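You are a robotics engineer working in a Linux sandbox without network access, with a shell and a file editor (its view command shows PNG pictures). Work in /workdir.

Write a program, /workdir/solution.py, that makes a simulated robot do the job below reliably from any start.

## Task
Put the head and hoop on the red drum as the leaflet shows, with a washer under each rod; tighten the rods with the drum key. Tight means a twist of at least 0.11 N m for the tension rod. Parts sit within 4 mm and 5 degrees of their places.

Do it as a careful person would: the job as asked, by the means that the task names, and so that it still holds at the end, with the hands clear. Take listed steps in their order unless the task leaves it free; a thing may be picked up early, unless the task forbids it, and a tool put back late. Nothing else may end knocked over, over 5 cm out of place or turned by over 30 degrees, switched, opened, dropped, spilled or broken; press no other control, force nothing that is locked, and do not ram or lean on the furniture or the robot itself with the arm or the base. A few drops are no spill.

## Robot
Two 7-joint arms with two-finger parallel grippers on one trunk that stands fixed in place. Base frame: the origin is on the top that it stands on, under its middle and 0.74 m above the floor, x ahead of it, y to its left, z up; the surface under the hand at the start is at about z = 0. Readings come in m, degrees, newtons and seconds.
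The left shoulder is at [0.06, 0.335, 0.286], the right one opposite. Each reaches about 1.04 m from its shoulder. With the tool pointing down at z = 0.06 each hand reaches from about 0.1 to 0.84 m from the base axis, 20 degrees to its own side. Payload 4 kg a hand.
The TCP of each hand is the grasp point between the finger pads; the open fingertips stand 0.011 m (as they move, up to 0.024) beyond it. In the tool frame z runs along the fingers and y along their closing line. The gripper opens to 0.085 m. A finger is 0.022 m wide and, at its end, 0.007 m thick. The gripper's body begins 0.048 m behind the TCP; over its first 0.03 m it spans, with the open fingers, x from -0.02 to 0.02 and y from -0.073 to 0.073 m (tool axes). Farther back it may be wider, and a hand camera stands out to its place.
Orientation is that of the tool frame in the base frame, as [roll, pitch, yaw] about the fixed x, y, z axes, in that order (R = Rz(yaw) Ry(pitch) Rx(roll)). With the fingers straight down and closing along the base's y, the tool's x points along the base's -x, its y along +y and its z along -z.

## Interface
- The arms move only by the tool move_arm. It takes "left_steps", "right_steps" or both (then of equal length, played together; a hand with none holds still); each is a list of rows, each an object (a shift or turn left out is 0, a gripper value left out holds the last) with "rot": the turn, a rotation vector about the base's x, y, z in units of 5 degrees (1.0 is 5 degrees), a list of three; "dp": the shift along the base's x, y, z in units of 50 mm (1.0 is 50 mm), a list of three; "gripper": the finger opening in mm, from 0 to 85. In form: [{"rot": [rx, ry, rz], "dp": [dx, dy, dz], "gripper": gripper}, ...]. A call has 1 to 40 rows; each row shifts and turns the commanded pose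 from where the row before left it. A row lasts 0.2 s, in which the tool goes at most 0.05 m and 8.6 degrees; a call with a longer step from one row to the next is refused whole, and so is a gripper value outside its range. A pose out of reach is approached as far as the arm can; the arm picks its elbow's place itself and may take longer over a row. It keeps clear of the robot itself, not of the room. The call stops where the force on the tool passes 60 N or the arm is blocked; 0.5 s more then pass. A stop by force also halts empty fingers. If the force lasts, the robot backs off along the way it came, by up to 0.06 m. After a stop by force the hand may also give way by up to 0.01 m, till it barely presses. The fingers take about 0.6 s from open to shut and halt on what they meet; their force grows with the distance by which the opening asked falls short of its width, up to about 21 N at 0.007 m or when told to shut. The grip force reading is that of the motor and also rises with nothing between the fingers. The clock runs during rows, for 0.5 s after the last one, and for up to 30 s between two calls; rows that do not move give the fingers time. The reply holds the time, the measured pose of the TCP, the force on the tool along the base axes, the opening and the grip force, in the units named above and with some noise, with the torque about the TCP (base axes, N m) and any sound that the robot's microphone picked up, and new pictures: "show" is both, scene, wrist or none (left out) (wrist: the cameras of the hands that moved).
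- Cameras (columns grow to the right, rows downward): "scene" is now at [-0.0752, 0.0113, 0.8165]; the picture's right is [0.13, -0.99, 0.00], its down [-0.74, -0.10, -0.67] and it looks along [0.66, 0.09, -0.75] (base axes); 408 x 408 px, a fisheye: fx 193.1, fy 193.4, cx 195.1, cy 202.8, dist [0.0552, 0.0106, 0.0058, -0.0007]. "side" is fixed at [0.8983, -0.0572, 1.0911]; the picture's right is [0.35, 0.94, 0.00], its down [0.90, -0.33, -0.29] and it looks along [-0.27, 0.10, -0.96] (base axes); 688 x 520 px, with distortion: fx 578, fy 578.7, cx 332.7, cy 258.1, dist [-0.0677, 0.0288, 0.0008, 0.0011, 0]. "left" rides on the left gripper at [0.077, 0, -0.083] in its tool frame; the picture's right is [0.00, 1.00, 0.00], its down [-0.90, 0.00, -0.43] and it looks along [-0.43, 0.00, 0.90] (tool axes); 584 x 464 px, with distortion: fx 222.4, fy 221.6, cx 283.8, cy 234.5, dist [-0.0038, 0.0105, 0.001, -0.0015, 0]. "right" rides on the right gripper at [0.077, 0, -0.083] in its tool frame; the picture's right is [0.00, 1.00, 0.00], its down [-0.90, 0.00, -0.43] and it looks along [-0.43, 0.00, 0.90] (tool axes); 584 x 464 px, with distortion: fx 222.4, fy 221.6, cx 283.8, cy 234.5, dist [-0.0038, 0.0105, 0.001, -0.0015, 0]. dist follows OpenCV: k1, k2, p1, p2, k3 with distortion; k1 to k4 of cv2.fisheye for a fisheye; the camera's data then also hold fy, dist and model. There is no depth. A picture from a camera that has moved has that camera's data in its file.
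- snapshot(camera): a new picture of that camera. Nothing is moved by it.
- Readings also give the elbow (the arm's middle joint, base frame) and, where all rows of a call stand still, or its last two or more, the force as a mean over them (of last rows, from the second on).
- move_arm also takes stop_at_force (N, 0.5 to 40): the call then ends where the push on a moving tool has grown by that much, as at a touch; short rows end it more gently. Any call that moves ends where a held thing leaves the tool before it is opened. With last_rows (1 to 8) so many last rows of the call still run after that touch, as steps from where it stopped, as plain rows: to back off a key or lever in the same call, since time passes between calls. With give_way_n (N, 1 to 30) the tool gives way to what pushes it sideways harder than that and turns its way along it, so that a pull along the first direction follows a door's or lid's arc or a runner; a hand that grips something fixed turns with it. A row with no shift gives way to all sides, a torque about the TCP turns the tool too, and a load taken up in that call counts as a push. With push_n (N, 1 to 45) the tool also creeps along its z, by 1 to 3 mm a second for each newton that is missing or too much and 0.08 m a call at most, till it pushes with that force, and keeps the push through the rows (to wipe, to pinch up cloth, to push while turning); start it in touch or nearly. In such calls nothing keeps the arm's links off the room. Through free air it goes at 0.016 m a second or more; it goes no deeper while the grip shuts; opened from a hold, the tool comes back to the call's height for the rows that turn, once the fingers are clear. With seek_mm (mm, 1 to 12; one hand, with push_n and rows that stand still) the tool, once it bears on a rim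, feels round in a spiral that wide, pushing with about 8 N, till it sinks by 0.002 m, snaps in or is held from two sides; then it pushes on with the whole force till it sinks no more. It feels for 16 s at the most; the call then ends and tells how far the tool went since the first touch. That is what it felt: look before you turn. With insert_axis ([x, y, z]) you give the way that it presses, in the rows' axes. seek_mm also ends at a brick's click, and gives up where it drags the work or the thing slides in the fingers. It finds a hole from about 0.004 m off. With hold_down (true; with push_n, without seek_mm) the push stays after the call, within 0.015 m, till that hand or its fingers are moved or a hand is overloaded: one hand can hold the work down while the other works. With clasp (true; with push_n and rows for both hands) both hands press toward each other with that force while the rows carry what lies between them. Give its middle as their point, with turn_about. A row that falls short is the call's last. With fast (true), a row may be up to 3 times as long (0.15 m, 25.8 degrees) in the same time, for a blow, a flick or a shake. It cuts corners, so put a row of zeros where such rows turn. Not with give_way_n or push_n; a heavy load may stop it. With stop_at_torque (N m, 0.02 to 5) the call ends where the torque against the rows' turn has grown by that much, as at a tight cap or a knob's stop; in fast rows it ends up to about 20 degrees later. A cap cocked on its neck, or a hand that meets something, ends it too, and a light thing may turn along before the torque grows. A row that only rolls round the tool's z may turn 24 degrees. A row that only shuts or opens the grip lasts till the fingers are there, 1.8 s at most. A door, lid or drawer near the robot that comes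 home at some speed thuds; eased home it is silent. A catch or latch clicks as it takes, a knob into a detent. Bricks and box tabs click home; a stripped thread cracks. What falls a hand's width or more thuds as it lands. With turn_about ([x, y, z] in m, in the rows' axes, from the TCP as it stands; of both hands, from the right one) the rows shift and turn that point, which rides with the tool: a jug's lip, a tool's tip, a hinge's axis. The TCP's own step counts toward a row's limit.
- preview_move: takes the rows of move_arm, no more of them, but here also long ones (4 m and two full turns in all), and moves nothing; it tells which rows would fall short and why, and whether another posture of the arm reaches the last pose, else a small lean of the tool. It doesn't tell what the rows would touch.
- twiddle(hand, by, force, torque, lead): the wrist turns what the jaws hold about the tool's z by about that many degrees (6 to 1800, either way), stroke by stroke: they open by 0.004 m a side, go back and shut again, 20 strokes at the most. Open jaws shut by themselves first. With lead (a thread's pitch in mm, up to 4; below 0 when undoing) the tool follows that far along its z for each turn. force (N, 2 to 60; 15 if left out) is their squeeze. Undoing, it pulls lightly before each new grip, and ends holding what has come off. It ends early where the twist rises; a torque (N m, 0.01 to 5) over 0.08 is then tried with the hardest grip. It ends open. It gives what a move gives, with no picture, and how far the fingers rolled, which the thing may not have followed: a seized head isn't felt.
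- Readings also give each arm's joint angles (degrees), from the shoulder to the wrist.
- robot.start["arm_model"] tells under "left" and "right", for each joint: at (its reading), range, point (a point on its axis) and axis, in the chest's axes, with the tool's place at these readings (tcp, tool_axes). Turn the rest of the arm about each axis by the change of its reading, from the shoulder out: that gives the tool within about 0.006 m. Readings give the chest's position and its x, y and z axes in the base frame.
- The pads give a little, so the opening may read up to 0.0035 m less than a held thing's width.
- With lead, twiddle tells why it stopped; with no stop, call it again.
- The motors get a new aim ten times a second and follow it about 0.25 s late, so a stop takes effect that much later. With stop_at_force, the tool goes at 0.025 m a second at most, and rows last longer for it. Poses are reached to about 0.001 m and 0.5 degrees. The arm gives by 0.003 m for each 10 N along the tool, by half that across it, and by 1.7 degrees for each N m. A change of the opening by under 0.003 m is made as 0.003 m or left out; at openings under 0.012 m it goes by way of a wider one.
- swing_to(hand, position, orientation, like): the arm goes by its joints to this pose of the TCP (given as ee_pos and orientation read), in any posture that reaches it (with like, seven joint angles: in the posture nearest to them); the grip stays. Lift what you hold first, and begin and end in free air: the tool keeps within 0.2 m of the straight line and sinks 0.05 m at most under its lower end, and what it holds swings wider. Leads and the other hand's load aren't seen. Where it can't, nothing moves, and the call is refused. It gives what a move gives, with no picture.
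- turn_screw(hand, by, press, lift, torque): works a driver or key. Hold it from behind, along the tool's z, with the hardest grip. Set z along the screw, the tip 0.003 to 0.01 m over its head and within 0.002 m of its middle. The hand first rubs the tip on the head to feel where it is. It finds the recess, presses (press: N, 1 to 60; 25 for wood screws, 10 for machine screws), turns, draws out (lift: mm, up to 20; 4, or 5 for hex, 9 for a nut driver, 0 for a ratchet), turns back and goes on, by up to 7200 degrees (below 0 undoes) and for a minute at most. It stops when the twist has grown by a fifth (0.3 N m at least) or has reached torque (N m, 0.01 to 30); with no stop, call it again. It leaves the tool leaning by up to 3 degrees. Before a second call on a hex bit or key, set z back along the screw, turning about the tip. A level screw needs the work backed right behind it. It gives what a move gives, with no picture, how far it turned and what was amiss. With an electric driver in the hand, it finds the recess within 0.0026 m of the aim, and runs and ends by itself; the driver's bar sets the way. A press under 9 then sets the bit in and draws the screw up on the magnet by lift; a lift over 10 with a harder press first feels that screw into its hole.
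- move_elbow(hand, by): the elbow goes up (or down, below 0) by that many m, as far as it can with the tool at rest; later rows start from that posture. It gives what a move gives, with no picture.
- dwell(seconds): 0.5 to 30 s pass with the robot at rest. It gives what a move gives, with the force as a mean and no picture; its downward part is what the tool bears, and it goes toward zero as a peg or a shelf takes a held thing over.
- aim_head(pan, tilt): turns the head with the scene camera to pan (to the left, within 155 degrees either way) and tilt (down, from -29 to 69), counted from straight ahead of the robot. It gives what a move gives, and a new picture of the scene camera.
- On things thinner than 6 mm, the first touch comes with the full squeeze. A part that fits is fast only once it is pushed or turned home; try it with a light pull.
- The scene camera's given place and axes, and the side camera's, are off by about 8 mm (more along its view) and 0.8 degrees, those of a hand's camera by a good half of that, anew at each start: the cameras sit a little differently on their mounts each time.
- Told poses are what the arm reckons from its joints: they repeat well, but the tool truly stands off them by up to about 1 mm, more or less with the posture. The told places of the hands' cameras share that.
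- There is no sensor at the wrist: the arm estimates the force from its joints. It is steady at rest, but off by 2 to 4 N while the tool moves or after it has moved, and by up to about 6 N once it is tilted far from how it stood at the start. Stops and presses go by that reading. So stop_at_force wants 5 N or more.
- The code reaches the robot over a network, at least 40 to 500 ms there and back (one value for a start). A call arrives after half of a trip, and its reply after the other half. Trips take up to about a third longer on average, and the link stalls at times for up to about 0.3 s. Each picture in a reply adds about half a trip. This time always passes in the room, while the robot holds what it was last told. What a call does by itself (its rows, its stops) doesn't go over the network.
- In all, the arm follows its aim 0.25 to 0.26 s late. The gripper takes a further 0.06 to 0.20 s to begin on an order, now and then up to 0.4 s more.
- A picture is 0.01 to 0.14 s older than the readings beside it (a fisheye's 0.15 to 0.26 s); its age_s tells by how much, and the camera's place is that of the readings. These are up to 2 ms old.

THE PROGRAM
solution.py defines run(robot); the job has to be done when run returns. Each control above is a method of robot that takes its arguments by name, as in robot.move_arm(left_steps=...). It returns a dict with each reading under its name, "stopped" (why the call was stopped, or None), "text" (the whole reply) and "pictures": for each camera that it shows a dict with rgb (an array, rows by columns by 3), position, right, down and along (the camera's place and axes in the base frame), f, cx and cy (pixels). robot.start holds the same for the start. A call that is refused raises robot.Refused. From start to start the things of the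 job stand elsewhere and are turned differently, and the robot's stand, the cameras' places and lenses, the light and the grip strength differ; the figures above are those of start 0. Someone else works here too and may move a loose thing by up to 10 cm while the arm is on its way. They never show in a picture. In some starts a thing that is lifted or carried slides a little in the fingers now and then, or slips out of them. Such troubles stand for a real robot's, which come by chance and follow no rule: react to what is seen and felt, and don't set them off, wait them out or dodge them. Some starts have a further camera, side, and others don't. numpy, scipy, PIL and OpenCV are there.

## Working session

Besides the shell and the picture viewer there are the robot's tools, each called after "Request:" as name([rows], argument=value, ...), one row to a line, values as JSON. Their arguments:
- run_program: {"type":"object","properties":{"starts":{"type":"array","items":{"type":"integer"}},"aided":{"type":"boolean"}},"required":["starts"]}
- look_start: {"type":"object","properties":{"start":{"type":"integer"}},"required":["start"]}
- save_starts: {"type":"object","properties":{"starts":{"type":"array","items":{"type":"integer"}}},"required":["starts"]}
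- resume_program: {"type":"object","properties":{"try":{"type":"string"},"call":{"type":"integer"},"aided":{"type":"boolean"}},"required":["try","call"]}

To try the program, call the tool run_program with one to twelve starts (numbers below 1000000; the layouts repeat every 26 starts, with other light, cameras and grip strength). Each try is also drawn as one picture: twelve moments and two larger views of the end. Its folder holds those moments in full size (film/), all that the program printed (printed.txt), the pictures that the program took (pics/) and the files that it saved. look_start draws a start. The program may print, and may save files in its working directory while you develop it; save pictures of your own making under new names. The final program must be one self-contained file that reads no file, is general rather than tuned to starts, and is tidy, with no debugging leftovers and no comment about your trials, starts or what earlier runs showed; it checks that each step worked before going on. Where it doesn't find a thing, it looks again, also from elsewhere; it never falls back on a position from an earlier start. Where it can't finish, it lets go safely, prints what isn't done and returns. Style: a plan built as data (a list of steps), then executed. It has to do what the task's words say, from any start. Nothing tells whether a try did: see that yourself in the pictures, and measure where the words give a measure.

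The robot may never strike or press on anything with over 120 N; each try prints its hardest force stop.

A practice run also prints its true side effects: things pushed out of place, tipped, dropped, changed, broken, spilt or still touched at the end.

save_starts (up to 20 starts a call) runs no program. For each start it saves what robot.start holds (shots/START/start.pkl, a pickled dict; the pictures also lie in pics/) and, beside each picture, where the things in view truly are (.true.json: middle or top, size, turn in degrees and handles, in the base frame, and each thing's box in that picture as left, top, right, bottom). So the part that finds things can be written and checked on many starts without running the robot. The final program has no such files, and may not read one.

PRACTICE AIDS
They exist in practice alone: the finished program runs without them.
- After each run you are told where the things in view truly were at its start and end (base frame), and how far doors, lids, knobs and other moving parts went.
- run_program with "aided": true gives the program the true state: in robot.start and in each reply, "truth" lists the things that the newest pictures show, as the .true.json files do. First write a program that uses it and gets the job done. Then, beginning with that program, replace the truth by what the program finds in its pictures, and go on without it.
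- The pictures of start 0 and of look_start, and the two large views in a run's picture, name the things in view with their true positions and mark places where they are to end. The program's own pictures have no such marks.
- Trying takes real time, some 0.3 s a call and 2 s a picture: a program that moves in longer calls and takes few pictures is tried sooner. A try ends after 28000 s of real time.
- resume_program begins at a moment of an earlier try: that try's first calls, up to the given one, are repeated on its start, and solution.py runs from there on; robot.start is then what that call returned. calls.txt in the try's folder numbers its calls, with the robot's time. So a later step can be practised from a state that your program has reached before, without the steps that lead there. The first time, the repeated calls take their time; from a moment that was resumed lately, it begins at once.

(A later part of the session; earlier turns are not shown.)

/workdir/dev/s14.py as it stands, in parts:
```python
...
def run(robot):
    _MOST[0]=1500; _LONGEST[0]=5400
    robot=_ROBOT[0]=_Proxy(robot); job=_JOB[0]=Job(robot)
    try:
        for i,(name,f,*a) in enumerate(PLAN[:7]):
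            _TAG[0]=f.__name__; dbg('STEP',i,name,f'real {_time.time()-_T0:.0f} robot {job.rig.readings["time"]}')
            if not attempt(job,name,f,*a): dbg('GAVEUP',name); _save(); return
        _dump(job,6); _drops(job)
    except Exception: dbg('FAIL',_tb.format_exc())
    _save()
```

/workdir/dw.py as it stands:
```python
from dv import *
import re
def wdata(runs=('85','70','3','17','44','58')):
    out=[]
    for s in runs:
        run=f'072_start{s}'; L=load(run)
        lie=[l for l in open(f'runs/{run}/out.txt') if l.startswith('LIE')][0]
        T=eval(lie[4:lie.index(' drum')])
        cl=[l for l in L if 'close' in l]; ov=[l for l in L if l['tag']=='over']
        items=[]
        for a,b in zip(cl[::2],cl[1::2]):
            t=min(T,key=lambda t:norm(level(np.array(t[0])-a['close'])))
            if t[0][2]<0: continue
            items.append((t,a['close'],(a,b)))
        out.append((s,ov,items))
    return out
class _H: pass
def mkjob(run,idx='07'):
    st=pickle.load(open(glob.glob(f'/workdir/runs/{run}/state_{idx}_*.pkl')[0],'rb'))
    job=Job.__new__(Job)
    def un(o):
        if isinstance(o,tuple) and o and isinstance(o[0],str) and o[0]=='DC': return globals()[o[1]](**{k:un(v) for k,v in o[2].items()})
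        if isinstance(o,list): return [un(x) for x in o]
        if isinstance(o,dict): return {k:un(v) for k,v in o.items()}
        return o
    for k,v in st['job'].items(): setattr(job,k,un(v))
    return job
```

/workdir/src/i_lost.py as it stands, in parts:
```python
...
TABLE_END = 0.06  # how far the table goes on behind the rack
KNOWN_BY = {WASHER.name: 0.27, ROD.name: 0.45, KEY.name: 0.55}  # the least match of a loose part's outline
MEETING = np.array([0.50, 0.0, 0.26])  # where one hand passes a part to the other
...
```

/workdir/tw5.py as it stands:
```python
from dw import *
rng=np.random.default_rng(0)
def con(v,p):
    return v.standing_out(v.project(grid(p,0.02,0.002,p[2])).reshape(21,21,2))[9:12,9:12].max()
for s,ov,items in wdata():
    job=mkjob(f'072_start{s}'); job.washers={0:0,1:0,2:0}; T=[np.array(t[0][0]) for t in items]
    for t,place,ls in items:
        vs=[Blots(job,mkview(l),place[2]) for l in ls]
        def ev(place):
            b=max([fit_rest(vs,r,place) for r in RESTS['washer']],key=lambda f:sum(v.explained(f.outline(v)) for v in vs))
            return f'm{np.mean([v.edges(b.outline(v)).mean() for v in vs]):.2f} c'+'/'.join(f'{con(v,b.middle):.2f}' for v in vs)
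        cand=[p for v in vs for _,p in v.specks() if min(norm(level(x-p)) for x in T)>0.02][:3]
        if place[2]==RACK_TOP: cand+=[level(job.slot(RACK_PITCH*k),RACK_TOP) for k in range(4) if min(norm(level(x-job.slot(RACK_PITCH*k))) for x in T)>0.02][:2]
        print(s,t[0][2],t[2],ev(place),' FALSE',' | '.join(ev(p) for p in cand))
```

```bash
cd /workdir; cp final_067.py solution.py; for s in 85 70 3 17 44; do echo "== $s"; grep -E "DROP|RETRIEVE|IDENT|PINCH|GOT|DONE|GONE|PRINT|FAIL|GAVE" runs/074_start$s/out.txt | cut -c1-210; done
```

```text
== 85
DROP 1 near [694.7, -171.6, 126.7]
PRINT washer 0: forced slip
RETRIEVE washer left real 302 [('her', [0.694, -0.17, 0.034], 79.0, 16)]
IDENT [420.9, -18.2, 101.5] 0.04 (90, 0, 0) [417.1, -23.2, 108.6] h-34 [-13.0, -11.0, -6.0, -15.0] true [] view 10
IDENT [448.9, -44.2, 101.5] 0.12 (90, 0, 0) [441.4, -56.8, 108.6] h91 [-16.0, -6.0, -2.0, -18.0] true [] view 12
IDENT [380.6, -52.6, 0.0] 0.26 (90, 0, 0) [371.4, -53.9, 7.1] h-81 [-9.0, -5.0, 6.0, -7.0] true [] view 20
IDENT [538.9, 107.4, 0.0] 0.06 (90, 0, 0) [534.2, 120.6, 7.1] h-21 [-10.0, -10.0, -6.0, -11.0] true [] view 22
IDENT [460.6, -149.3, 0.0] 0.10 (90, 0, 0) [440.1, -137.2, 7.1] h154 [-8.0, -7.0, 4.0, -10.0] true [] view 24
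IDENT [464.6, 81.4, 0.0] 0.14 (90, 0, 0) [455.1, 74.4, 7.1] h17 [-11.0, -8.0, 1.0, -10.0] true [] view 26
IDENT [270.6, 175.4, 0.0] 0.06 (90, 0, 0) [258.4, 168.1, 7.1] h-168 [-9.0, -9.0, -2.0, -10.0] true [] view 28
IDENT [700.8, -200.6, 30.0] 0.13 (90, 0, 0) [708.9, -183.3, 37.1] h-95 [-7.0, -2.0, 2.0, -5.0] true [('her', [0.694, -0.17, 0.034], 79.0, 16)] view 31
IDENT [694.8, -172.6, 30.0] 0.70 (180, 0, 0) [695.3, -170.6, 34.0] h1 [26.0, 17.0, 7.0, 27.0] true [('her', [0.694, -0.17, 0.034], 79.0, 16)] view 33
PINCH right line 0 slant 0 lean 0 side 90 w14.5
IDENT [502.4, -35.3, 101.5] 0.78 (0, 0, 0) [502.3, -35.2, 110.1] h0 [80.0, 23.0, 53.0, 45.0] true [('her', [0.501, -0.035, 0.108], -7.0, 0)] view 36
GOT washer foot [501.3, -34.3, 106.1] w14.5 [('her', [0.501, -0.035, 0.108], -7.0, 0)] real 515
DONE [('her', [0.59, 0.055, 0.097], 46.0, 0)]
DROP 11 near [607.2, -77.5, 210.0]
PRINT washer 1: forced slip
RETRIEVE washer left real 616 [('her', [0.642, -0.155, 0.006], -176.0, 41)]
IDENT [420.7, -15.9, 101.5] 0.03 (90, 0, 0) [422.1, -18.7, 108.6] h148 [-16.0, -12.0, -6.0, -17.0] true [] view 51
IDENT [448.7, -43.9, 101.5] 0.11 (90, 0, 0) [441.6, -58.6, 106.2] h91 [-15.0, -9.0, -1.0, -18.0] true [] view 53
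IDENT [645.0, -156.0, 0.0] 0.64 (0, 0, 0) [644.3, -155.8, 7.0] h-1 [15.0, 15.0, 5.0, 14.0] true [('her', [0.642, -0.155, 0.006], -176.0, 41)] view 61
PINCH right line 1 slant 0 lean 0 side -1 w16.0
IDENT [504.3, -37.0, 101.5] 0.74 (41, 0, 0) [504.6, -35.8, 110.8] h145 [20.0, 64.0, 22.0, 36.0] true [('her', [0.503, -0.036, 0.108], -178.0, 41)] view 64
PINCH right line 0 slant 0.0 lean 20.5 side -125 w14.1
IDENT [505.6, -35.1, 101.5] 0.76 (0, 0, 0) [504.9, -35.4, 110.4] h1 [73.0, 20.0, 15.0, 37.0] true [('her', [0.504, -0.035, 0.108], -135.0, 0)] view 67
GOT washer foot [504.1, -33.9, 106.4] w14.1 [('her', [0.504, -0.034, 0.108], -135.0, 0)] real 782
DONE [('her', [0.418, 0.052, 0.097], 0.0, 0)]
DROP 14 near [557.9, -101.5, 210.0]
PRINT washer 2: forced slip
RETRIEVE washer left real 882 [('her', [0.535, -0.029, 0.108], 127.0, 41)]
IDENT [538.1, -30.2, 101.5] 0.70 (41, 0, 0) [536.7, -29.0, 110.6] h122 [33.0, 76.0, 18.0, 38.0] true [('her', [0.535, -0.029, 0.108], 127.0, 41)] view 82
PINCH right line 0 slant 0.0 lean 20.5 side -148 w14.1
IDENT [502.9, -35.4, 101.5] 0.77 (0, 0, 0) [504.0, -35.7, 110.0] h2 [75.0, 29.0, 34.0, 39.0] true [('her', [0.503, -0.035, 0.108], -179.0, 0)] view 85
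GOT washer foot [503.2, -34.8, 106.0] w14.1 [('her', [0.503, -0.035, 0.108], -179.0, 0)] real 966
DONE [('her', [0.42, -0.12, 0.097], 46.0, 0)]
DROP 9 near [667.0, -68.4, 210.0]
PRINT washer 3: forced slip
RETRIEVE washer right real 1053 [('her', [0.613, -0.102, 0.006], 81.0, 180)]
IDENT [421.1, -18.2, 101.5] 0.06 (90, 0, 0) [430.6, -23.6, 108.6] h146 [-13.0, -12.0, -3.0, -15.0] true [] view 100
IDENT [449.1, -44.2, 101.5] 0.06 (90, 0, 0) [445.7, -63.1, 104.1] h91 [-18.0, -10.0, -2.0, -20.0] true [] view 102
IDENT [611.7, -99.7, 0.0] 0.38 (180, 0, 0) [614.8, -102.4, 4.0] h-1 [2.0, 2.0, 2.0, 3.0] true [('her', [0.613, -0.102, 0.006], 81.0, 180)] view 110
PINCH right line 1 slant -30 lean -10 side -16 w85.3
PRINT washer 3: there is no room to pick a loose part up
RETRIEVE washer right real 1149 [('her', [0.613, -0.102, 0.006], 81.0, 180)]
IDENT [420.3, -18.2, 101.5] 0.00 (90, 0, 0) [407.1, -11.8, 108.6] h80 [-15.0, -11.0, -7.0, -14.0] true [] view 119
IDENT [448.3, -44.2, 101.5] 0.04 (90, 0, 0) [444.1, -61.1, 107.7] h91 [-17.0, -9.0, -3.0, -18.0] true [] view 121
IDENT [612.4, -100.6, 0.0] 0.40 (0, 0, 0) [614.6, -102.0, 7.0] h11 [9.0, 5.0, 2.0, 9.0] true [('her', [0.613, -0.102, 0.006], 81.0, 180)] view 129
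PINCH right line 0 slant 45 lean 10 side -16 w85.3
PRINT washer 3: there is no room to pick a loose part up
GAVEUP
PRINT Not done: 
== 70
DROP 6 near [679.0, -144.2, 210.0]
PRINT washer 0: forced slip
RETRIEVE washer right real 325 [('her', [0.682, -0.286, 0.006], -29.0, 41)]
IDENT [469.7, -78.8, 101.5] 0.06 (90, 0, 0) [462.6, -99.3, 107.4] h87 [-17.0, -10.0, -1.0, -17.0] true [] view 10
IDENT [439.7, -48.8, 101.5] 0.09 (90, 0, 0) [443.3, -57.6, 108.6] h161 [-14.0, -12.0, -9.0, -16.0] true [] view 12
IDENT [683.3, -286.3, 0.0] 0.65 (41, 0, 0) [682.6, -285.2, 7.7] h-172 [14.0, 22.0, 3.0, 11.0] true [('her', [0.682, -0.286, 0.006], -29.0, 41)] view 20
PINCH right line 0 slant 0 lean 0 side -82 w14.1
IDENT [524.1, -65.4, 101.5] 0.64 (41, 0, 0) [524.0, -66.2, 110.0] h-90 [4.0, 56.0, 8.0, 5.0] true [('her', [0.525, -0.067, 0.108], 52.0, 41)] view 23
PINCH right line 0 slant 0.0 lean 20.5 side -0 w14.1
IDENT [523.3, -64.0, 101.5] 0.77 (0, 0, 0) [524.0, -64.5, 109.3] h1 [78.0, 37.0, 32.0, 47.0] true [('her', [0.524, -0.065, 0.108], -45.0, 0)] view 26
GOT washer foot [524.6, -63.8, 105.3] w14.1 [('her', [0.524, -0.064, 0.108], -45.0, 0)] real 499
DONE [('her', [0.606, 0.023, 0.097], 1.0, 0)]
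DROP 10 near [626.8, -95.2, 210.0]
PRINT washer 1: forced slip
RETRIEVE washer left real 595 [('her', [0.605, -0.236, 0.007], 165.0, 90)]
IDENT [473.5, -78.8, 101.5] 0.06 (90, 0, 0) [469.2, -98.5, 107.5] h88 [-14.0, -5.0, -2.0, -17.0] true [] view 41
IDENT [439.5, -48.8, 101.5] 0.09 (90, 0, 0) [443.2, -57.9, 108.6] h149 [-14.0, -12.0, -5.0, -15.0] true [] view 43
IDENT [603.1, -239.7, 0.0] 0.36 (41, 0, 0) [605.0, -237.3, 7.7] h109 [5.0, 6.0, 1.0, 5.0] true [('her', [0.605, -0.236, 0.007], 165.0, 90)] view 51
PINCH right line 0 slant 30 lean -2 side -131 w15.9
IDENT [523.4, -66.6, 101.5] 0.59 (90, 0, 0) [524.7, -65.5, 109.6] h116 [10.0, 7.0, 49.0, 9.0] true [('her', [0.523, -0.066, 0.109], -64.0, 90)] view 54
PINCH right line 0 slant 0.0 lean 0 side -154 w13.7
IDENT [523.6, -66.6, 101.5] 0.60 (90, 0, 0) [523.4, -65.4, 109.7] h-179 [12.0, 9.0, 60.0, 31.0] true [('her', [0.523, -0.067, 0.109], 0.0, 90)] view 57
PINCH right line 0 slant 0.0 lean 37 side -89 w14.1
IDENT [522.6, -68.7, 101.5] 0.77 (0, 0, 0) [524.3, -68.4, 109.2] h5 [78.0, 47.0, 40.0, 36.0] true [('her', [0.524, -0.069, 0.108], -45.0, 0)] view 60
GOT washer foot [523.6, -69.4, 105.2] w14.1 [('her', [0.524, -0.069, 0.108], -42.0, 0)] real 818
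DONE [('her', [0.434, 0.016, 0.097], 90.0, 0)]
DROP 11 near [610.8, -109.3, 210.0]
PRINT washer 2: forced slip
RETRIEVE washer right real 910 [('her', [0.586, -0.089, 0.108], 40.0, 180)]
IDENT [588.0, -89.5, 101.5] 0.56 (180, 0, 0) [586.5, -88.8, 106.3] h2 [30.0, 8.0, 48.0, 67.0] true [('her', [0.586, -0.089, 0.108], 40.0, 180)] view 75
PINCH right line 0 slant 0 lean 0 side 92 w14.4
IDENT [523.6, -66.5, 101.5] 0.56 (180, 0, 0) [524.6, -65.7, 106.2] h2 [36.0, 9.0, 12.0, 69.0] true [('her', [0.525, -0.066, 0.108], -51.0, 180)] view 78
PINCH right line 0 slant 0.0 lean 37 side 92 w14.1
IDENT [522.1, -67.7, 101.5] 0.59 (90, 0, 0) [523.2, -66.0, 109.8] h-180 [14.0, 12.0, 63.0, 19.0] true [('her', [0.523, -0.068, 0.109], 179.0, 90)] view 81
PINCH right line 0 slant 0.0 lean 37 side -90 w14.1
IDENT [523.1, -68.1, 101.5] 0.75 (0, 0, 0) [523.9, -67.3, 109.3] h3 [77.0, 38.0, 53.0, 42.0] true [('her', [0.524, -0.068, 0.108], -135.0, 0)] view 84
GOT washer foot [524.1, -67.9, 105.3] w14.1 [('her', [0.524, -0.068, 0.108], -133.0, 0)] real 1091
DONE [('her', [0.441, -0.155, 0.097], 91.0, 0)]
DROP 4 near [694.7, -56.0, 210.0]
PRINT washer 3: forced slip
RETRIEVE washer right real 1182 [('her', [0.698, -0.053, 0.036], -91.0, 180)]
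IDENT [470.3, -77.7, 101.5] 0.05 (90, 0, 0) [464.8, -98.0, 106.6] h88 [-17.0, -8.0, -2.0, -16.0] true [] view 99
IDENT [440.3, -47.7, 101.5] 0.10 (90, 0, 0) [440.1, -56.2, 108.6] h149 [-14.0, -12.0, -6.0, -15.0] true [] view 101
IDENT [551.2, 75.8, 0.0] 0.03 (90, 0, 0) [564.8, 79.2, 7.1] h24 [-12.0, -10.0, -5.0, -11.0] true [] view 109
IDENT [287.8, -223.0, 0.0] 0.01 (90, 0, 0) [274.8, -228.9, 7.1] h13 [-6.0, -7.0, -2.0, -8.0] true [] view 111
IDENT [393.8, -93.0, 0.0] 0.21 (90, 0, 0) [400.5, -104.1, 7.1] h115 [-9.0, -6.0, 4.0, -8.0] true [] view 113
IDENT [393.9, -38.2, 0.0] 0.06 (90, 0, 0) [394.9, -57.5, 7.1] h91 [-9.0, -6.0, 2.0, -9.0] true [] view 115
IDENT [551.2, -202.2, 0.0] 0.09 (90, 0, 0) [537.7, -189.7, 7.1] h6 [-10.0, -7.0, -3.0, -9.0] true [] view 117
IDENT [695.0, -53.7, 30.0] 0.52 (180, 0, 0) [698.5, -52.4, 34.0] h2 [12.0, 5.0, 6.0, 14.0] true [('her', [0.698, -0.053, 0.036], -91.0, 180)] view 120
PINCH right line 1 slant 0 lean 0 side -178 w14.1
IDENT [524.8, -66.2, 101.5] 0.56 (180, 0, 0) [525.4, -65.3, 106.0] h0 [36.0, 4.0, 15.0, 63.0] true [('her', [0.525, -0.066, 0.108], 88.0, 180)] view 123
PINCH right line 0 slant 0.0 lean 37 side 90 w14.1
IDENT [524.5, -71.6, 101.5] 0.58 (90, 0, 0) [524.6, -69.1, 109.6] h-178 [14.0, 18.0, 63.0, 11.0] true [('her', [0.525, -0.071, 0.109], 148.0, 90)] view 126
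PINCH right line 0 slant 0.0 lean 37 side -88 w14.1
IDENT [522.2, -67.2, 101.5] 0.77 (0, 0, 0) [523.2, -66.9, 109.2] h-1 [74.0, 40.0, 52.0, 46.0] true [('her', [0.523, -0.067, 0.108], 90.0, 0)] view 129
GOT washer foot [523.8, -66.6, 105.2] w14.1 [('her', [0.523, -0.067, 0.108], 89.0, 0)] real 1482
FAIL Traceback (most recent call last):
    if not attempt(job,f'washer {k}',put_washer,k): dbg('GAVEUP'); give_up(job,[]); return
== 3
DROP 5 near [694.8, -170.3, 210.0]
PRINT washer 0: forced slip
RETRIEVE washer left real 381 [('her', [0.673, -0.309, 0.007], 116.0, 90)]
IDENT [448.3, -10.8, 101.5] 0.04 (90, 0, 0) [444.8, -25.4, 104.7] h95 [-16.0, -8.0, -4.0, -16.0] true [] view 9
IDENT [410.3, 11.2, 101.5] 0.06 (90, 0, 0) [423.7, 9.6, 108.6] h-10 [-13.0, -10.0, -9.0, -16.0] true [] view 11
IDENT [400.4, -89.1, 0.0] 0.28 (90, 0, 0) [410.5, -102.8, 7.1] h-37 [-8.0, -8.0, 3.0, -11.0] true [] view 19
PINCH right line 0 slant 0 lean 30 side 53 w0.0
PRINT washer 0: a loose part is not in the fingers
RETRIEVE washer left real 511 [('her', [0.673, -0.309, 0.007], 116.0, 90)]
IDENT [447.5, -12.3, 101.5] 0.02 (90, 0, 0) [442.6, -26.1, 105.9] h94 [-16.0, -7.0, -2.0, -16.0] true [] view 28
IDENT [409.5, 9.7, 101.5] 0.09 (90, 0, 0) [418.8, 23.1, 108.6] h90 [-13.0, -11.0, -8.0, -15.0] true [] view 30
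IDENT [400.1, -88.6, 0.0] 0.24 (90, 0, 0) [393.5, -73.4, 7.1] h127 [-9.0, -8.0, 3.0, -9.0] true [] view 38
IDENT [398.7, 74.6, 0.0] 0.18 (90, 0, 0) [418.7, 83.3, 7.1] h32 [-13.0, -8.0, 4.0, -9.0] true [] view 40
IDENT [429.6, 163.3, 0.0] 0.04 (90, 0, 0) [423.1, 175.4, 7.1] h23 [-11.0, -11.0, -8.0, -12.0] true [] view 42
IDENT [360.7, -27.4, 0.0] 0.20 (180, 0, 0) [358.2, -42.3, 4.0] h-6 [-0.0, 1.0, 2.0, 2.0] true [] view 44
IDENT [368.7, 20.6, 0.0] 0.09 (90, 0, 0) [371.4, -5.6, 7.1] h94 [-9.0, -9.0, 5.0, -9.0] true [] view 46
IDENT [699.5, -198.4, 30.0] 0.10 (90, 0, 0) [706.8, -183.3, 37.1] h-94 [-5.0, -3.0, 1.0, -6.0] true [] view 49
IDENT [707.5, -132.4, 30.0] 0.12 (90, 0, 0) [709.4, -136.8, 37.1] h-94 [-11.0, -9.0, 3.0, -8.0] true [('her', [0.694, -0.132, 0.033], 90.0, 0)] view 51
IDENT [673.3, -309.5, 0.0] 0.47 (0, 0, 0) [672.7, -308.2, 7.0] h6 [10.0, 7.0, -1.0, -0.0] true [('her', [0.673, -0.309, 0.007], 116.0, 90)] view 55
PINCH right line 0 slant 0 lean 0 side 96 w15.5
PRINT washer 0: a part slipped from the fingers
GAVEUP
PRINT Not done: 
== 17
PRINT put the hoop on the head: the hoop is no longer where it was
DROP 7 near [652.1, -106.1, 210.0]
PRINT washer 0: forced slip
RETRIEVE washer left real 514 [('her', [0.389, -0.12, 0.007], -85.0, 90)]
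IDENT [403.0, -25.8, 101.5] 0.02 (90, 0, 0) [415.3, -32.9, 108.6] h163 [-14.0, -12.0, -7.0, -16.0] true [] view 10
IDENT [433.0, -51.8, 101.5] 0.07 (90, 0, 0) [423.6, -67.1, 107.8] h89 [-17.0, -11.0, -2.0, -18.0] true [] view 12
IDENT [448.4, 71.0, 0.0] 0.13 (90, 0, 0) [434.3, 64.7, 7.1] h21 [-9.0, -8.0, 7.0, -9.0] true [] view 20
IDENT [375.8, -70.3, 0.0] 0.14 (90, 0, 0) [363.8, -78.8, 7.1] h107 [-8.0, -8.0, 5.0, -6.0] true [] view 22
IDENT [354.4, -15.0, 0.0] 0.15 (90, 0, 0) [357.5, -33.3, 7.1] h83 [-7.0, -2.0, 4.0, -7.0] true [] view 24
IDENT [367.8, -124.3, 0.0] 0.20 (90, 0, 0) [365.4, -127.4, 7.1] h-63 [-3.0, -3.0, 2.0, -2.0] true [('her', [0.389, -0.12, 0.007], -85.0, 90)] view 26
IDENT [382.4, 45.0, 0.0] 0.24 (90, 0, 0) [373.4, 29.5, 7.1] h-109 [-1.0, -0.0, 4.0, 0.0] true [] view 28
IDENT [699.1, -195.8, 30.0] 0.07 (90, 0, 0) [706.7, -181.9, 37.1] h-94 [-4.0, -3.0, -2.0, -9.0] true [] view 31
IDENT [753.4, 406.3, 0.0] 0.08 (90, 0, 0) [739.0, 405.5, 7.1] h175 [-7.0, -5.0, -2.0, -7.0] true [] view 35
PRINT washer 0: the washer was not found
RETRIEVE washer left real 743 [('her', [0.389, -0.12, 0.007], -85.0, 90)]
IDENT [401.1, -25.6, 101.5] 0.12 (90, 0, 0) [405.2, -33.1, 108.6] h149 [-15.0, -12.0, -4.0, -15.0] true [] view 45
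IDENT [429.1, -51.6, 101.5] 0.06 (90, 0, 0) [423.6, -69.8, 106.4] h90 [-17.0, -10.0, -3.0, -21.0] true [] view 47
IDENT [443.2, 69.8, 0.0] 0.16 (90, 0, 0) [434.1, 64.2, 7.1] h23 [-9.0, -8.0, 5.0, -12.0] true [] view 55
IDENT [375.6, -70.7, 0.0] 0.16 (90, 0, 0) [364.3, -80.9, 7.1] h109 [-8.0, -7.0, 3.0, -8.0] true [] view 57
IDENT [383.2, 45.8, 0.0] 0.20 (90, 0, 0) [371.0, 26.3, 7.1] h-117 [-3.0, -1.0, 4.0, -0.0] true [] view 59
IDENT [369.6, -122.7, 0.0] 0.25 (0, 0, 0) [366.9, -126.6, 7.0] h0 [1.0, -1.0, -0.0, 0.0] true [('her', [0.389, -0.12, 0.007], -85.0, 90)] view 61
IDENT [467.2, 87.6, 0.0] 0.12 (90, 0, 0) [455.1, 77.9, 7.1] h-171 [-9.0, -7.0, 1.0, -11.0] true [] view 63
IDENT [698.3, -197.8, 30.0] 0.16 (41, 0, 0) [702.4, -196.1, 37.7] h-16 [-7.0, -3.0, -3.0, -6.0] true [] view 66
IDENT [678.3, -119.8, 30.0] 0.10 (90, 0, 0) [672.4, -103.6, 37.1] h92 [-9.0, -7.0, 2.0, -9.0] true [('her', [0.694, -0.132, 0.033], 90.0, 0), ('her', [0.694, -0.094, 0.033], 90.0, 0)] view 68
IDENT [668.8, 147.1, 0.0] 0.09 (90, 0, 0) [670.7, 151.4, 7.1] h50 [-8.0, -8.0, -6.0, -8.0] true [] view 72
PRINT washer 0: the washer was not found
GAVEUP
PRINT Not done: 
== 44
DROP 1 near [694.1, -170.6, 126.9]
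PRINT washer 0: forced slip
RETRIEVE washer right real 305 [('her', [0.754, -0.143, 0.007], -89.0, 90)]
IDENT [440.9, -49.4, 101.5] 0.10 (90, 0, 0) [438.0, -61.7, 108.6] h-32 [-13.0, -12.0, -5.0, -15.0] true [] view 10
IDENT [470.9, -79.4, 101.5] 0.07 (90, 0, 0) [462.2, -99.8, 106.4] h86 [-14.0, -9.0, -1.0, -16.0] true [] view 12
IDENT [748.9, -143.7, 0.0] 0.07 (90, 0, 0) [728.1, -124.0, 7.1] h103 [-2.0, -2.0, 2.0, -3.0] true [('her', [0.754, -0.143, 0.007], -89.0, 90)] view 20
IDENT [552.8, 77.2, 0.0] 0.05 (90, 0, 0) [562.3, 90.7, 7.1] h-164 [-9.0, -9.0, -3.0, -10.0] true [] view 22
IDENT [416.5, -22.4, 0.0] 0.13 (90, 0, 0) [400.1, -32.9, 7.1] h70 [-12.0, -8.0, 6.0, -11.0] true [] view 24
IDENT [302.3, -219.7, 0.0] 0.01 (90, 0, 0) [283.4, -226.3, 7.1] h-165 [-7.0, -7.0, -2.0, -7.0] true [] view 26
IDENT [394.3, -97.7, 0.0] 0.15 (90, 0, 0) [388.2, -83.2, 7.1] h-87 [-8.0, -7.0, 3.0, -8.0] true [] view 28
IDENT [699.0, -197.3, 30.0] 0.09 (90, 0, 0) [706.9, -182.0, 37.1] h-95 [-5.0, -3.0, -2.0, -8.0] true [] view 31
IDENT [675.0, -87.3, 30.0] 0.12 (90, 0, 0) [672.8, -84.1, 37.1] h-89 [-5.0, -6.0, 3.0, -4.0] true [('her', [0.694, -0.094, 0.033], 90.0, 0), ('her', [0.694, -0.056, 0.033], 90.0, 0)] view 33
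IDENT [668.8, 146.8, 0.0] 0.01 (90, 0, 0) [675.1, 103.6, 7.1] h-87 [-9.0, -9.0, -3.0, -8.0] true [] view 37
IDENT [684.8, 190.8, 0.0] 0.00 (90, 0, 0) [687.7, 188.8, 7.1] h5 [-8.0, -8.0, -4.0, -9.0] true [] view 39
PRINT washer 0: the washer was not found
RETRIEVE washer right real 539 [('her', [0.754, -0.143, 0.007], -89.0, 90)]
IDENT [440.8, -48.8, 101.5] 0.09 (90, 0, 0) [444.0, -59.7, 108.6] h155 [-12.0, -11.0, -6.0, -14.0] true [] view 49
IDENT [470.8, -78.8, 101.5] 0.06 (90, 0, 0) [461.4, -103.2, 103.6] h85 [-12.0, -10.0, 1.0, -16.0] true [] view 51
IDENT [751.7, -141.0, 0.0] 0.21 (0, 0, 0) [754.0, -142.5, 7.0] h-10 [-2.0, -2.0, -2.0, -5.0] true [('her', [0.754, -0.143, 0.007], -89.0, 90)] view 59
IDENT [547.7, 77.0, 0.0] 0.06 (90, 0, 0) [561.4, 92.8, 7.1] h-159 [-10.0, -8.0, -5.0, -10.0] true [] view 61
IDENT [402.1, -83.2, 0.0] 0.20 (90, 0, 0) [398.7, -97.0, 7.1] h104 [-10.0, -9.0, 5.0, -9.0] true [] view 63
IDENT [295.7, -221.1, 0.0] 0.05 (90, 0, 0) [282.9, -226.5, 7.1] h-166 [-7.0, -7.0, -3.0, -8.0] true [] view 65
IDENT [416.1, -23.2, 0.0] 0.15 (90, 0, 0) [402.2, -29.4, 7.1] h67 [-11.0, -7.0, 5.0, -10.0] true [] view 67
IDENT [699.4, -195.6, 30.0] 0.08 (90, 0, 0) [707.1, -182.5, 37.1] h-96 [-6.0, -3.0, -1.0, -8.0] true [] view 70
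IDENT [675.4, -87.6, 30.0] 0.12 (90, 0, 0) [672.8, -83.5, 37.1] h91 [-4.0, -7.0, 3.0, -4.0] true [('her', [0.694, -0.094, 0.033], 90.0, 0), ('her', [0.694, -0.056, 0.033], 90.0, 0)] view 72
IDENT [751.1, -148.0, 0.0] 0.10 (90, 0, 0) [734.9, -128.4, 7.1] h111 [-2.0, -3.0, -1.0, -4.0] true [('her', [0.754, -0.143, 0.007], -89.0, 90)] view 76
IDENT [668.6, 146.3, 0.0] 0.02 (90, 0, 0) [675.2, 119.0, 7.1] h-90 [-8.0, -9.0, -6.0, -8.0] true [] view 78
PRINT washer 0: the washer was not found
GAVEUP
PRINT Not done: 
```

```bash
cd /workdir; sed -i 's/v.explained(f.outline(v))/v.explained(f)/' tw5.py; timeout 500 python3 tw5.py | cut -c1-200; echo; cat runs/073_start*/out.txt runs/074_start*/out.txt | grep IDENT | awk '{t=($0 ~ /true \[\]/)?"F":"T"; if ($4 !~ /101.5/) print t, $5}' | sort -k2 -r | awk '$2>=0.2' | tr '\n' ' '
```

```text
85 0.006 180 m0.58 c0.61/0.71  FALSE m0.11 c0.31/0.15 | m0.22 c0.10/0.05
85 0.006 0 m0.44 c0.40/0.33  FALSE m0.18 c0.19/0.07
85 0.036 180 m0.52 c0.57/0.37  FALSE m0.18 c0.80/0.48 | m0.18 c0.80/0.48 | m0.29 c0.04/0.02 | m0.25 c0.09/0.08 | m0.21 c0.04/0.02
85 0.006 180 m0.49 c0.28/0.34  FALSE m0.04 c0.17/0.00 | m0.18 c0.31/0.04 | m0.17 c0.07/0.10
70 0.109 90 m0.41 c0.77/1.77  FALSE 
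70 0.108 180 m0.62 c1.08/1.34  FALSE 
70 0.108 180 m0.61 c1.08/1.12  FALSE 
70 0.006 0 m0.49 c0.43/0.40  FALSE 
3 0.033 0 m0.73 c0.69/0.83  FALSE m0.15 c0.71/0.49 | m0.51 c0.64/0.77 | m0.15 c0.69/0.49 | m0.22 c0.07/0.01 | m0.21 c0.04/0.02
3 0.006 180 m0.53 c0.72/0.62  FALSE m0.19 c0.07/0.06
3 0.108 180 m0.66 c1.11/0.89  FALSE m0.12 c0.49/0.00 | m0.18 c0.00/0.23 | m0.26 c0.01/0.42
3 0.006 41 m0.19 c0.09/0.06  FALSE 
17 0.007 90 m0.32 c0.67/0.69  FALSE m0.32 c0.66/0.70 | m0.30 c0.09/0.18
17 0.007 90 m0.43 c1.01/1.01  FALSE m0.15 c0.27/0.00
17 0.007 90 m0.43 c0.99/0.70  FALSE m0.18 c0.24/0.14 | m0.27 c0.00/0.00 | m0.19 c0.03/0.10
17 0.036 41 m0.60 c0.72/0.82  FALSE m0.49 c0.10/0.05 | m0.50 c0.08/0.06 | m0.20 c0.00/0.05 | m0.29 c0.02/0.02 | m0.44 c0.22/0.03
44 0.007 90 m0.39 c0.60/0.72  FALSE m0.08 c0.00/0.11
44 0.108 41 m0.68 c2.09/1.98  FALSE m0.19 c0.03/0.07 | m0.23 c0.01/0.09 | m0.17 c0.00/0.11
44 0.006 180 m0.56 c0.72/0.88  FALSE m0.19 c0.13/0.08 | m0.27 c0.02/0.56 | m0.16 c0.04/0.04
58 0.036 0 m0.52 c0.81/0.89  FALSE m0.26 c0.99/0.59 | m0.25 c0.95/0.58 | m0.26 c0.99/0.59 | m0.30 c0.03/0.10 | m0.17 c0.02/0.03
58 0.006 180 m0.43 c0.47/0.62  FALSE m0.08 c0.29/0.01 | m0.15 c0.06/0.09
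58 0.006 0 m0.51 c0.55/0.61  FALSE m0.09 c0.28/0.07

T 0.70 T 0.65 T 0.64 T 0.52 T 0.49 T 0.47 T 0.47 T 0.47 T 0.40 T 0.38 T 0.38 T 0.36 T 0.36 T 0.34 F 0.28 F 0.26 T 0.25 F 0.24 F 0.24 T 0.21 F 0.21 T 0.20 F 0.20 F 0.20 F 0.20 
```

```bash
cd /workdir; sed -i 's/KNOWN_BY = {WASHER.name: 0.27/KNOWN_BY = {WASHER.name: 0.29/' src/i_lost.py; python3 unused.py; sed -i 's/_LONGEST\[0\]=5400/_LONGEST[0]=2400/' dev/s14.py; ./mk.sh dev/harness.py dev/s14.py
```

```text
unused ['run']
rod_shape ['eye']
bare_ear ['eye']
rack_end ['eye']
model ['view']
attrs []
undefined set()
long []
```

Request:
run_program(starts=[38,40,43,46], aided=true)

```text
start 38: the program ran to its end; ended at 1932 s after 872 calls; force stops 0; side effects: none; picture: runs/075_start38/film.png
truly, at the start (base frame, m): drum shell middle [0.515, -0.043, 0.05], turned 109.0 degrees; drum head middle [0.56, -0.295, 0.069], turned 90.0 degrees; drum hoop middle [0.525, 0.253, 0.015], turned -172.0 degrees; sleeved washer middle [0.694, -0.17, 0.033], turned 90.0 degrees; sleeved washer middle [0.694, -0.132, 0.033], turned 90.0 degrees; sleeved washer middle [0.694, -0.094, 0.033], turned 90.0 degrees; sleeved washer middle [0.694, -0.056, 0.033], turned 90.0 degrees; tension rod middle [0.694, -0.018, 0.03], turned 90.0 degrees; tension rod middle [0.694, 0.02, 0.03], turned 90.0 degrees; tension rod middle [0.694, 0.058, 0.03], turned 90.0 degrees; tension rod middle [0.694, 0.096, 0.03], turned 90.0 degrees; drum key middle [0.694, 0.145, 0.05], turned -180.0 degrees; leaflet middle [0.207, -0.041, 0.133], turned 95.0 degrees; yellow patch plug middle [0.276, 0.508, 0.008], turned -90.0 degrees; yellow patch lead middle [0.415, 0.532, 0.004]
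truly, at the end (base frame, m): drum shell middle [0.515, -0.044, 0.05], turned 109.0 degrees; drum head middle [0.516, -0.044, 0.093], turned 90.0 degrees; drum hoop middle [0.517, -0.043, 0.098], turned -161.0 degrees; sleeved washer middle [0.57, 0.066, 0.097], turned 154.0 degrees; sleeved washer middle [0.406, 0.011, 0.097], turned -116.0 degrees; sleeved washer middle [0.462, -0.153, 0.098], turned -26.0 degrees; sleeved washer middle [0.626, -0.098, 0.098], turned 109.0 degrees; tension rod middle [0.569, 0.066, 0.09], turned 155.0 degrees; tension rod middle [0.406, 0.01, 0.09], turned -114.0 degrees; tension rod middle [0.461, -0.153, 0.09], turned -26.0 degrees; tension rod middle [0.629, -0.099, 0.085], turned 29.0 degrees; yellow patch lead middle [0.415, 0.532, 0.004]; microphone barrel middle [0.34, -0.63, 0.052], turned -90.0 degrees; yellow patch plug middle [0.276, 0.508, 0.008], turned -90.0 degrees; green patch lead middle [0.415, 0.625, 0.004]; yellow patch plug middle [0.276, 0.556, 0.008], turned -90.0 degrees
washer 0: forced slip
rod 2: a part slipped from the fingers
rod 3: forced slip
rod 3: the rod was not found
rod 3: the rod was not found
rod 3: the rod was not found
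Not done: 
key 0: a part slipped from the fingers
key 0: the left hand did not get there
key 1: forced slip
key 2: forced slip

start 40: the program ran to its end; ended at 1508 s after 788 calls; force stops 0; side effects: none; picture: runs/075_start40/film.png
truly, at the start (base frame, m): drum shell middle [0.502, 0.027, 0.05], turned 63.0 degrees; drum head middle [0.56, -0.295, 0.069], turned 90.0 degrees; drum hoop middle [0.559, 0.332, 0.015], turned 176.0 degrees; sleeved washer middle [0.694, -0.17, 0.033], turned 90.0 degrees; sleeved washer middle [0.694, -0.132, 0.033], turned 90.0 degrees; sleeved washer middle [0.694, -0.094, 0.033], turned 90.0 degrees; sleeved washer middle [0.694, -0.056, 0.033], turned 90.0 degrees; tension rod middle [0.694, -0.018, 0.03], turned 90.0 degrees; tension rod middle [0.694, 0.02, 0.03], turned 90.0 degrees; tension rod middle [0.694, 0.058, 0.03], turned 90.0 degrees; tension rod middle [0.694, 0.096, 0.03], turned 90.0 degrees; leaflet middle [0.227, -0.042, 0.133], turned 92.0 degrees; drum key middle [0.694, 0.145, 0.05], turned -180.0 degrees
truly, at the end (base frame, m): drum shell middle [0.508, 0.028, 0.05], turned 60.0 degrees; drum head middle [0.508, 0.029, 0.093], turned 87.0 degrees; drum hoop middle [0.507, 0.029, 0.098], turned -120.0 degrees; sleeved washer middle [0.625, 0.061, 0.097], turned 106.0 degrees; sleeved washer middle [0.475, 0.146, 0.097], turned -162.0 degrees; sleeved washer middle [0.389, -0.003, 0.097], turned -75.0 degrees; sleeved washer middle [0.54, -0.089, 0.097], turned -75.0 degrees; tension rod middle [0.625, 0.06, 0.09], turned 107.0 degrees; tension rod middle [0.475, 0.146, 0.09], turned -163.0 degrees; tension rod middle [0.616, -0.081, 0.004], turned 72.0 degrees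; tension rod middle [0.54, -0.089, 0.09], turned 15.0 degrees; yellow patch lead middle [0.415, 0.532, 0.004]; microphone barrel middle [0.34, -0.63, 0.052], turned -90.0 degrees; yellow patch plug middle [0.276, 0.508, 0.008], turned -90.0 degrees; yellow patch plug middle [0.276, 0.556, 0.008], turned -90.0 degrees; green patch lead middle [0.415, 0.625, 0.004]
washer 0: forced slip
rod 2: forced slip
rod 2: a loose part is not in the fingers
rod 2: a loose part is not in the fingers
rod 2: a loose part is not in the fingers
Not done: 
rod 3: forced slip
rod 3: the rod is no longer in the fingers
key 0: forced slip
key 1: forced slip
key 3: the left hand did not get there

start 43: the program ran to its end; ended at 1426 s after 710 calls; force stops 0; side effects: none; picture: runs/075_start43/film.png
truly, at the start (base frame, m): drum shell middle [0.488, -0.042, 0.05], turned 174.0 degrees; drum head middle [0.56, -0.295, 0.069], turned 90.0 degrees; drum hoop middle [0.517, 0.357, 0.015], turned -5.0 degrees; sleeved washer middle [0.694, -0.17, 0.033], turned 90.0 degrees; sleeved washer middle [0.694, -0.132, 0.033], turned 90.0 degrees; sleeved washer middle [0.694, -0.094, 0.033], turned 90.0 degrees; sleeved washer middle [0.694, -0.056, 0.033], turned 90.0 degrees; tension rod middle [0.694, -0.018, 0.03], turned 90.0 degrees; tension rod middle [0.694, 0.02, 0.03], turned 90.0 degrees; tension rod middle [0.694, 0.058, 0.03], turned 90.0 degrees; tension rod middle [0.694, 0.096, 0.03], turned 90.0 degrees; leaflet middle [0.236, -0.01, 0.133], turned 83.0 degrees; drum key middle [0.694, 0.145, 0.05], turned -180.0 degrees
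truly, at the end (base frame, m): drum shell middle [0.488, -0.042, 0.05], turned 174.0 degrees; drum head middle [0.487, -0.042, 0.093], turned 75.0 degrees; drum hoop middle [0.488, -0.043, 0.098], turned -6.0 degrees; sleeved washer middle [0.582, 0.035, 0.097], turned 130.0 degrees; sleeved washer middle [0.411, 0.053, 0.097], turned -141.0 degrees; sleeved washer middle [0.393, -0.119, 0.097], turned -51.0 degrees; sleeved washer middle [0.565, -0.137, 0.097], turned -50.0 degrees; tension rod middle [0.582, 0.035, 0.09], turned 125.0 degrees; tension rod middle [0.411, 0.053, 0.09], turned -138.0 degrees; tension rod middle [0.393, -0.119, 0.09], turned -51.0 degrees; tension rod middle [0.565, -0.137, 0.09], turned 130.0 degrees; yellow patch lead middle [0.415, 0.532, 0.004]; microphone barrel middle [0.34, -0.63, 0.052], turned -90.0 degrees; yellow patch plug middle [0.276, 0.508, 0.008], turned -90.0 degrees; yellow patch plug middle [0.276, 0.556, 0.008], turned -90.0 degrees; green patch lead middle [0.415, 0.625, 0.004]
washer 0: forced slip
rod 2: forced slip
rod 3: forced slip
key 0: forced slip
key 1: the left hand did not get there
key 2: forced slip
key 2: the right hand did not get there
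key 2: a part slipped from the fingers
key 2: the right hand did not get there
Not done:

start 46: the program ran to its end; ended at 1306 s after 716 calls; force stops 0; side effects: none; picture: runs/075_start46/film.png
truly, at the start (base frame, m): drum shell middle [0.491, 0.075, 0.05], turned 171.0 degrees; drum head middle [0.56, -0.295, 0.069], turned 90.0 degrees; drum hoop middle [0.463, 0.367, 0.015], turned -93.0 degrees; sleeved washer middle [0.694, -0.17, 0.033], turned 90.0 degrees; sleeved washer middle [0.694, -0.132, 0.033], turned 90.0 degrees; sleeved washer middle [0.694, -0.094, 0.033], turned 90.0 degrees; sleeved washer middle [0.694, -0.056, 0.033], turned 90.0 degrees; tension rod middle [0.694, -0.018, 0.03], turned 90.0 degrees; tension rod middle [0.694, 0.02, 0.03], turned 90.0 degrees; tension rod middle [0.694, 0.058, 0.03], turned 90.0 degrees; tension rod middle [0.694, 0.096, 0.03], turned 90.0 degrees; leaflet middle [0.263, -0.073, 0.133], turned 90.0 degrees; drum key middle [0.694, 0.145, 0.05], turned -180.0 degrees; yellow patch lead middle [0.415, 0.532, 0.004]
truly, at the end (base frame, m): drum shell middle [0.49, 0.076, 0.05], turned 171.0 degrees; drum head middle [0.491, 0.076, 0.093], turned 89.0 degrees; drum hoop middle [0.49, 0.076, 0.098], turned -9.0 degrees; sleeved washer middle [0.589, 0.147, 0.097], turned 125.0 degrees; sleeved washer middle [0.419, 0.174, 0.097], turned -143.0 degrees; sleeved washer middle [0.391, 0.004, 0.097], turned -53.0 degrees; sleeved washer middle [0.562, -0.023, 0.097], turned -54.0 degrees; tension rod middle [0.589, 0.147, 0.09], turned 126.0 degrees; tension rod middle [0.419, 0.174, 0.09], turned -143.0 degrees; tension rod middle [0.392, 0.004, 0.09], turned -53.0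 degrees; tension rod middle [0.562, -0.023, 0.09], turned 37.0 degrees; yellow patch lead middle [0.415, 0.532, 0.004]; microphone barrel middle [0.34, -0.63, 0.052], turned -90.0 degrees; yellow patch plug middle [0.276, 0.508, 0.008], turned -90.0 degrees; green patch lead middle [0.415, 0.625, 0.004]; yellow patch plug middle [0.276, 0.556, 0.008], turned -90.0 degrees
rod 1: forced slip
rod 2: forced slip
key 0: forced slip
key 1: forced slip
key 2: the left hand did not get there
key 3: forced slip
```

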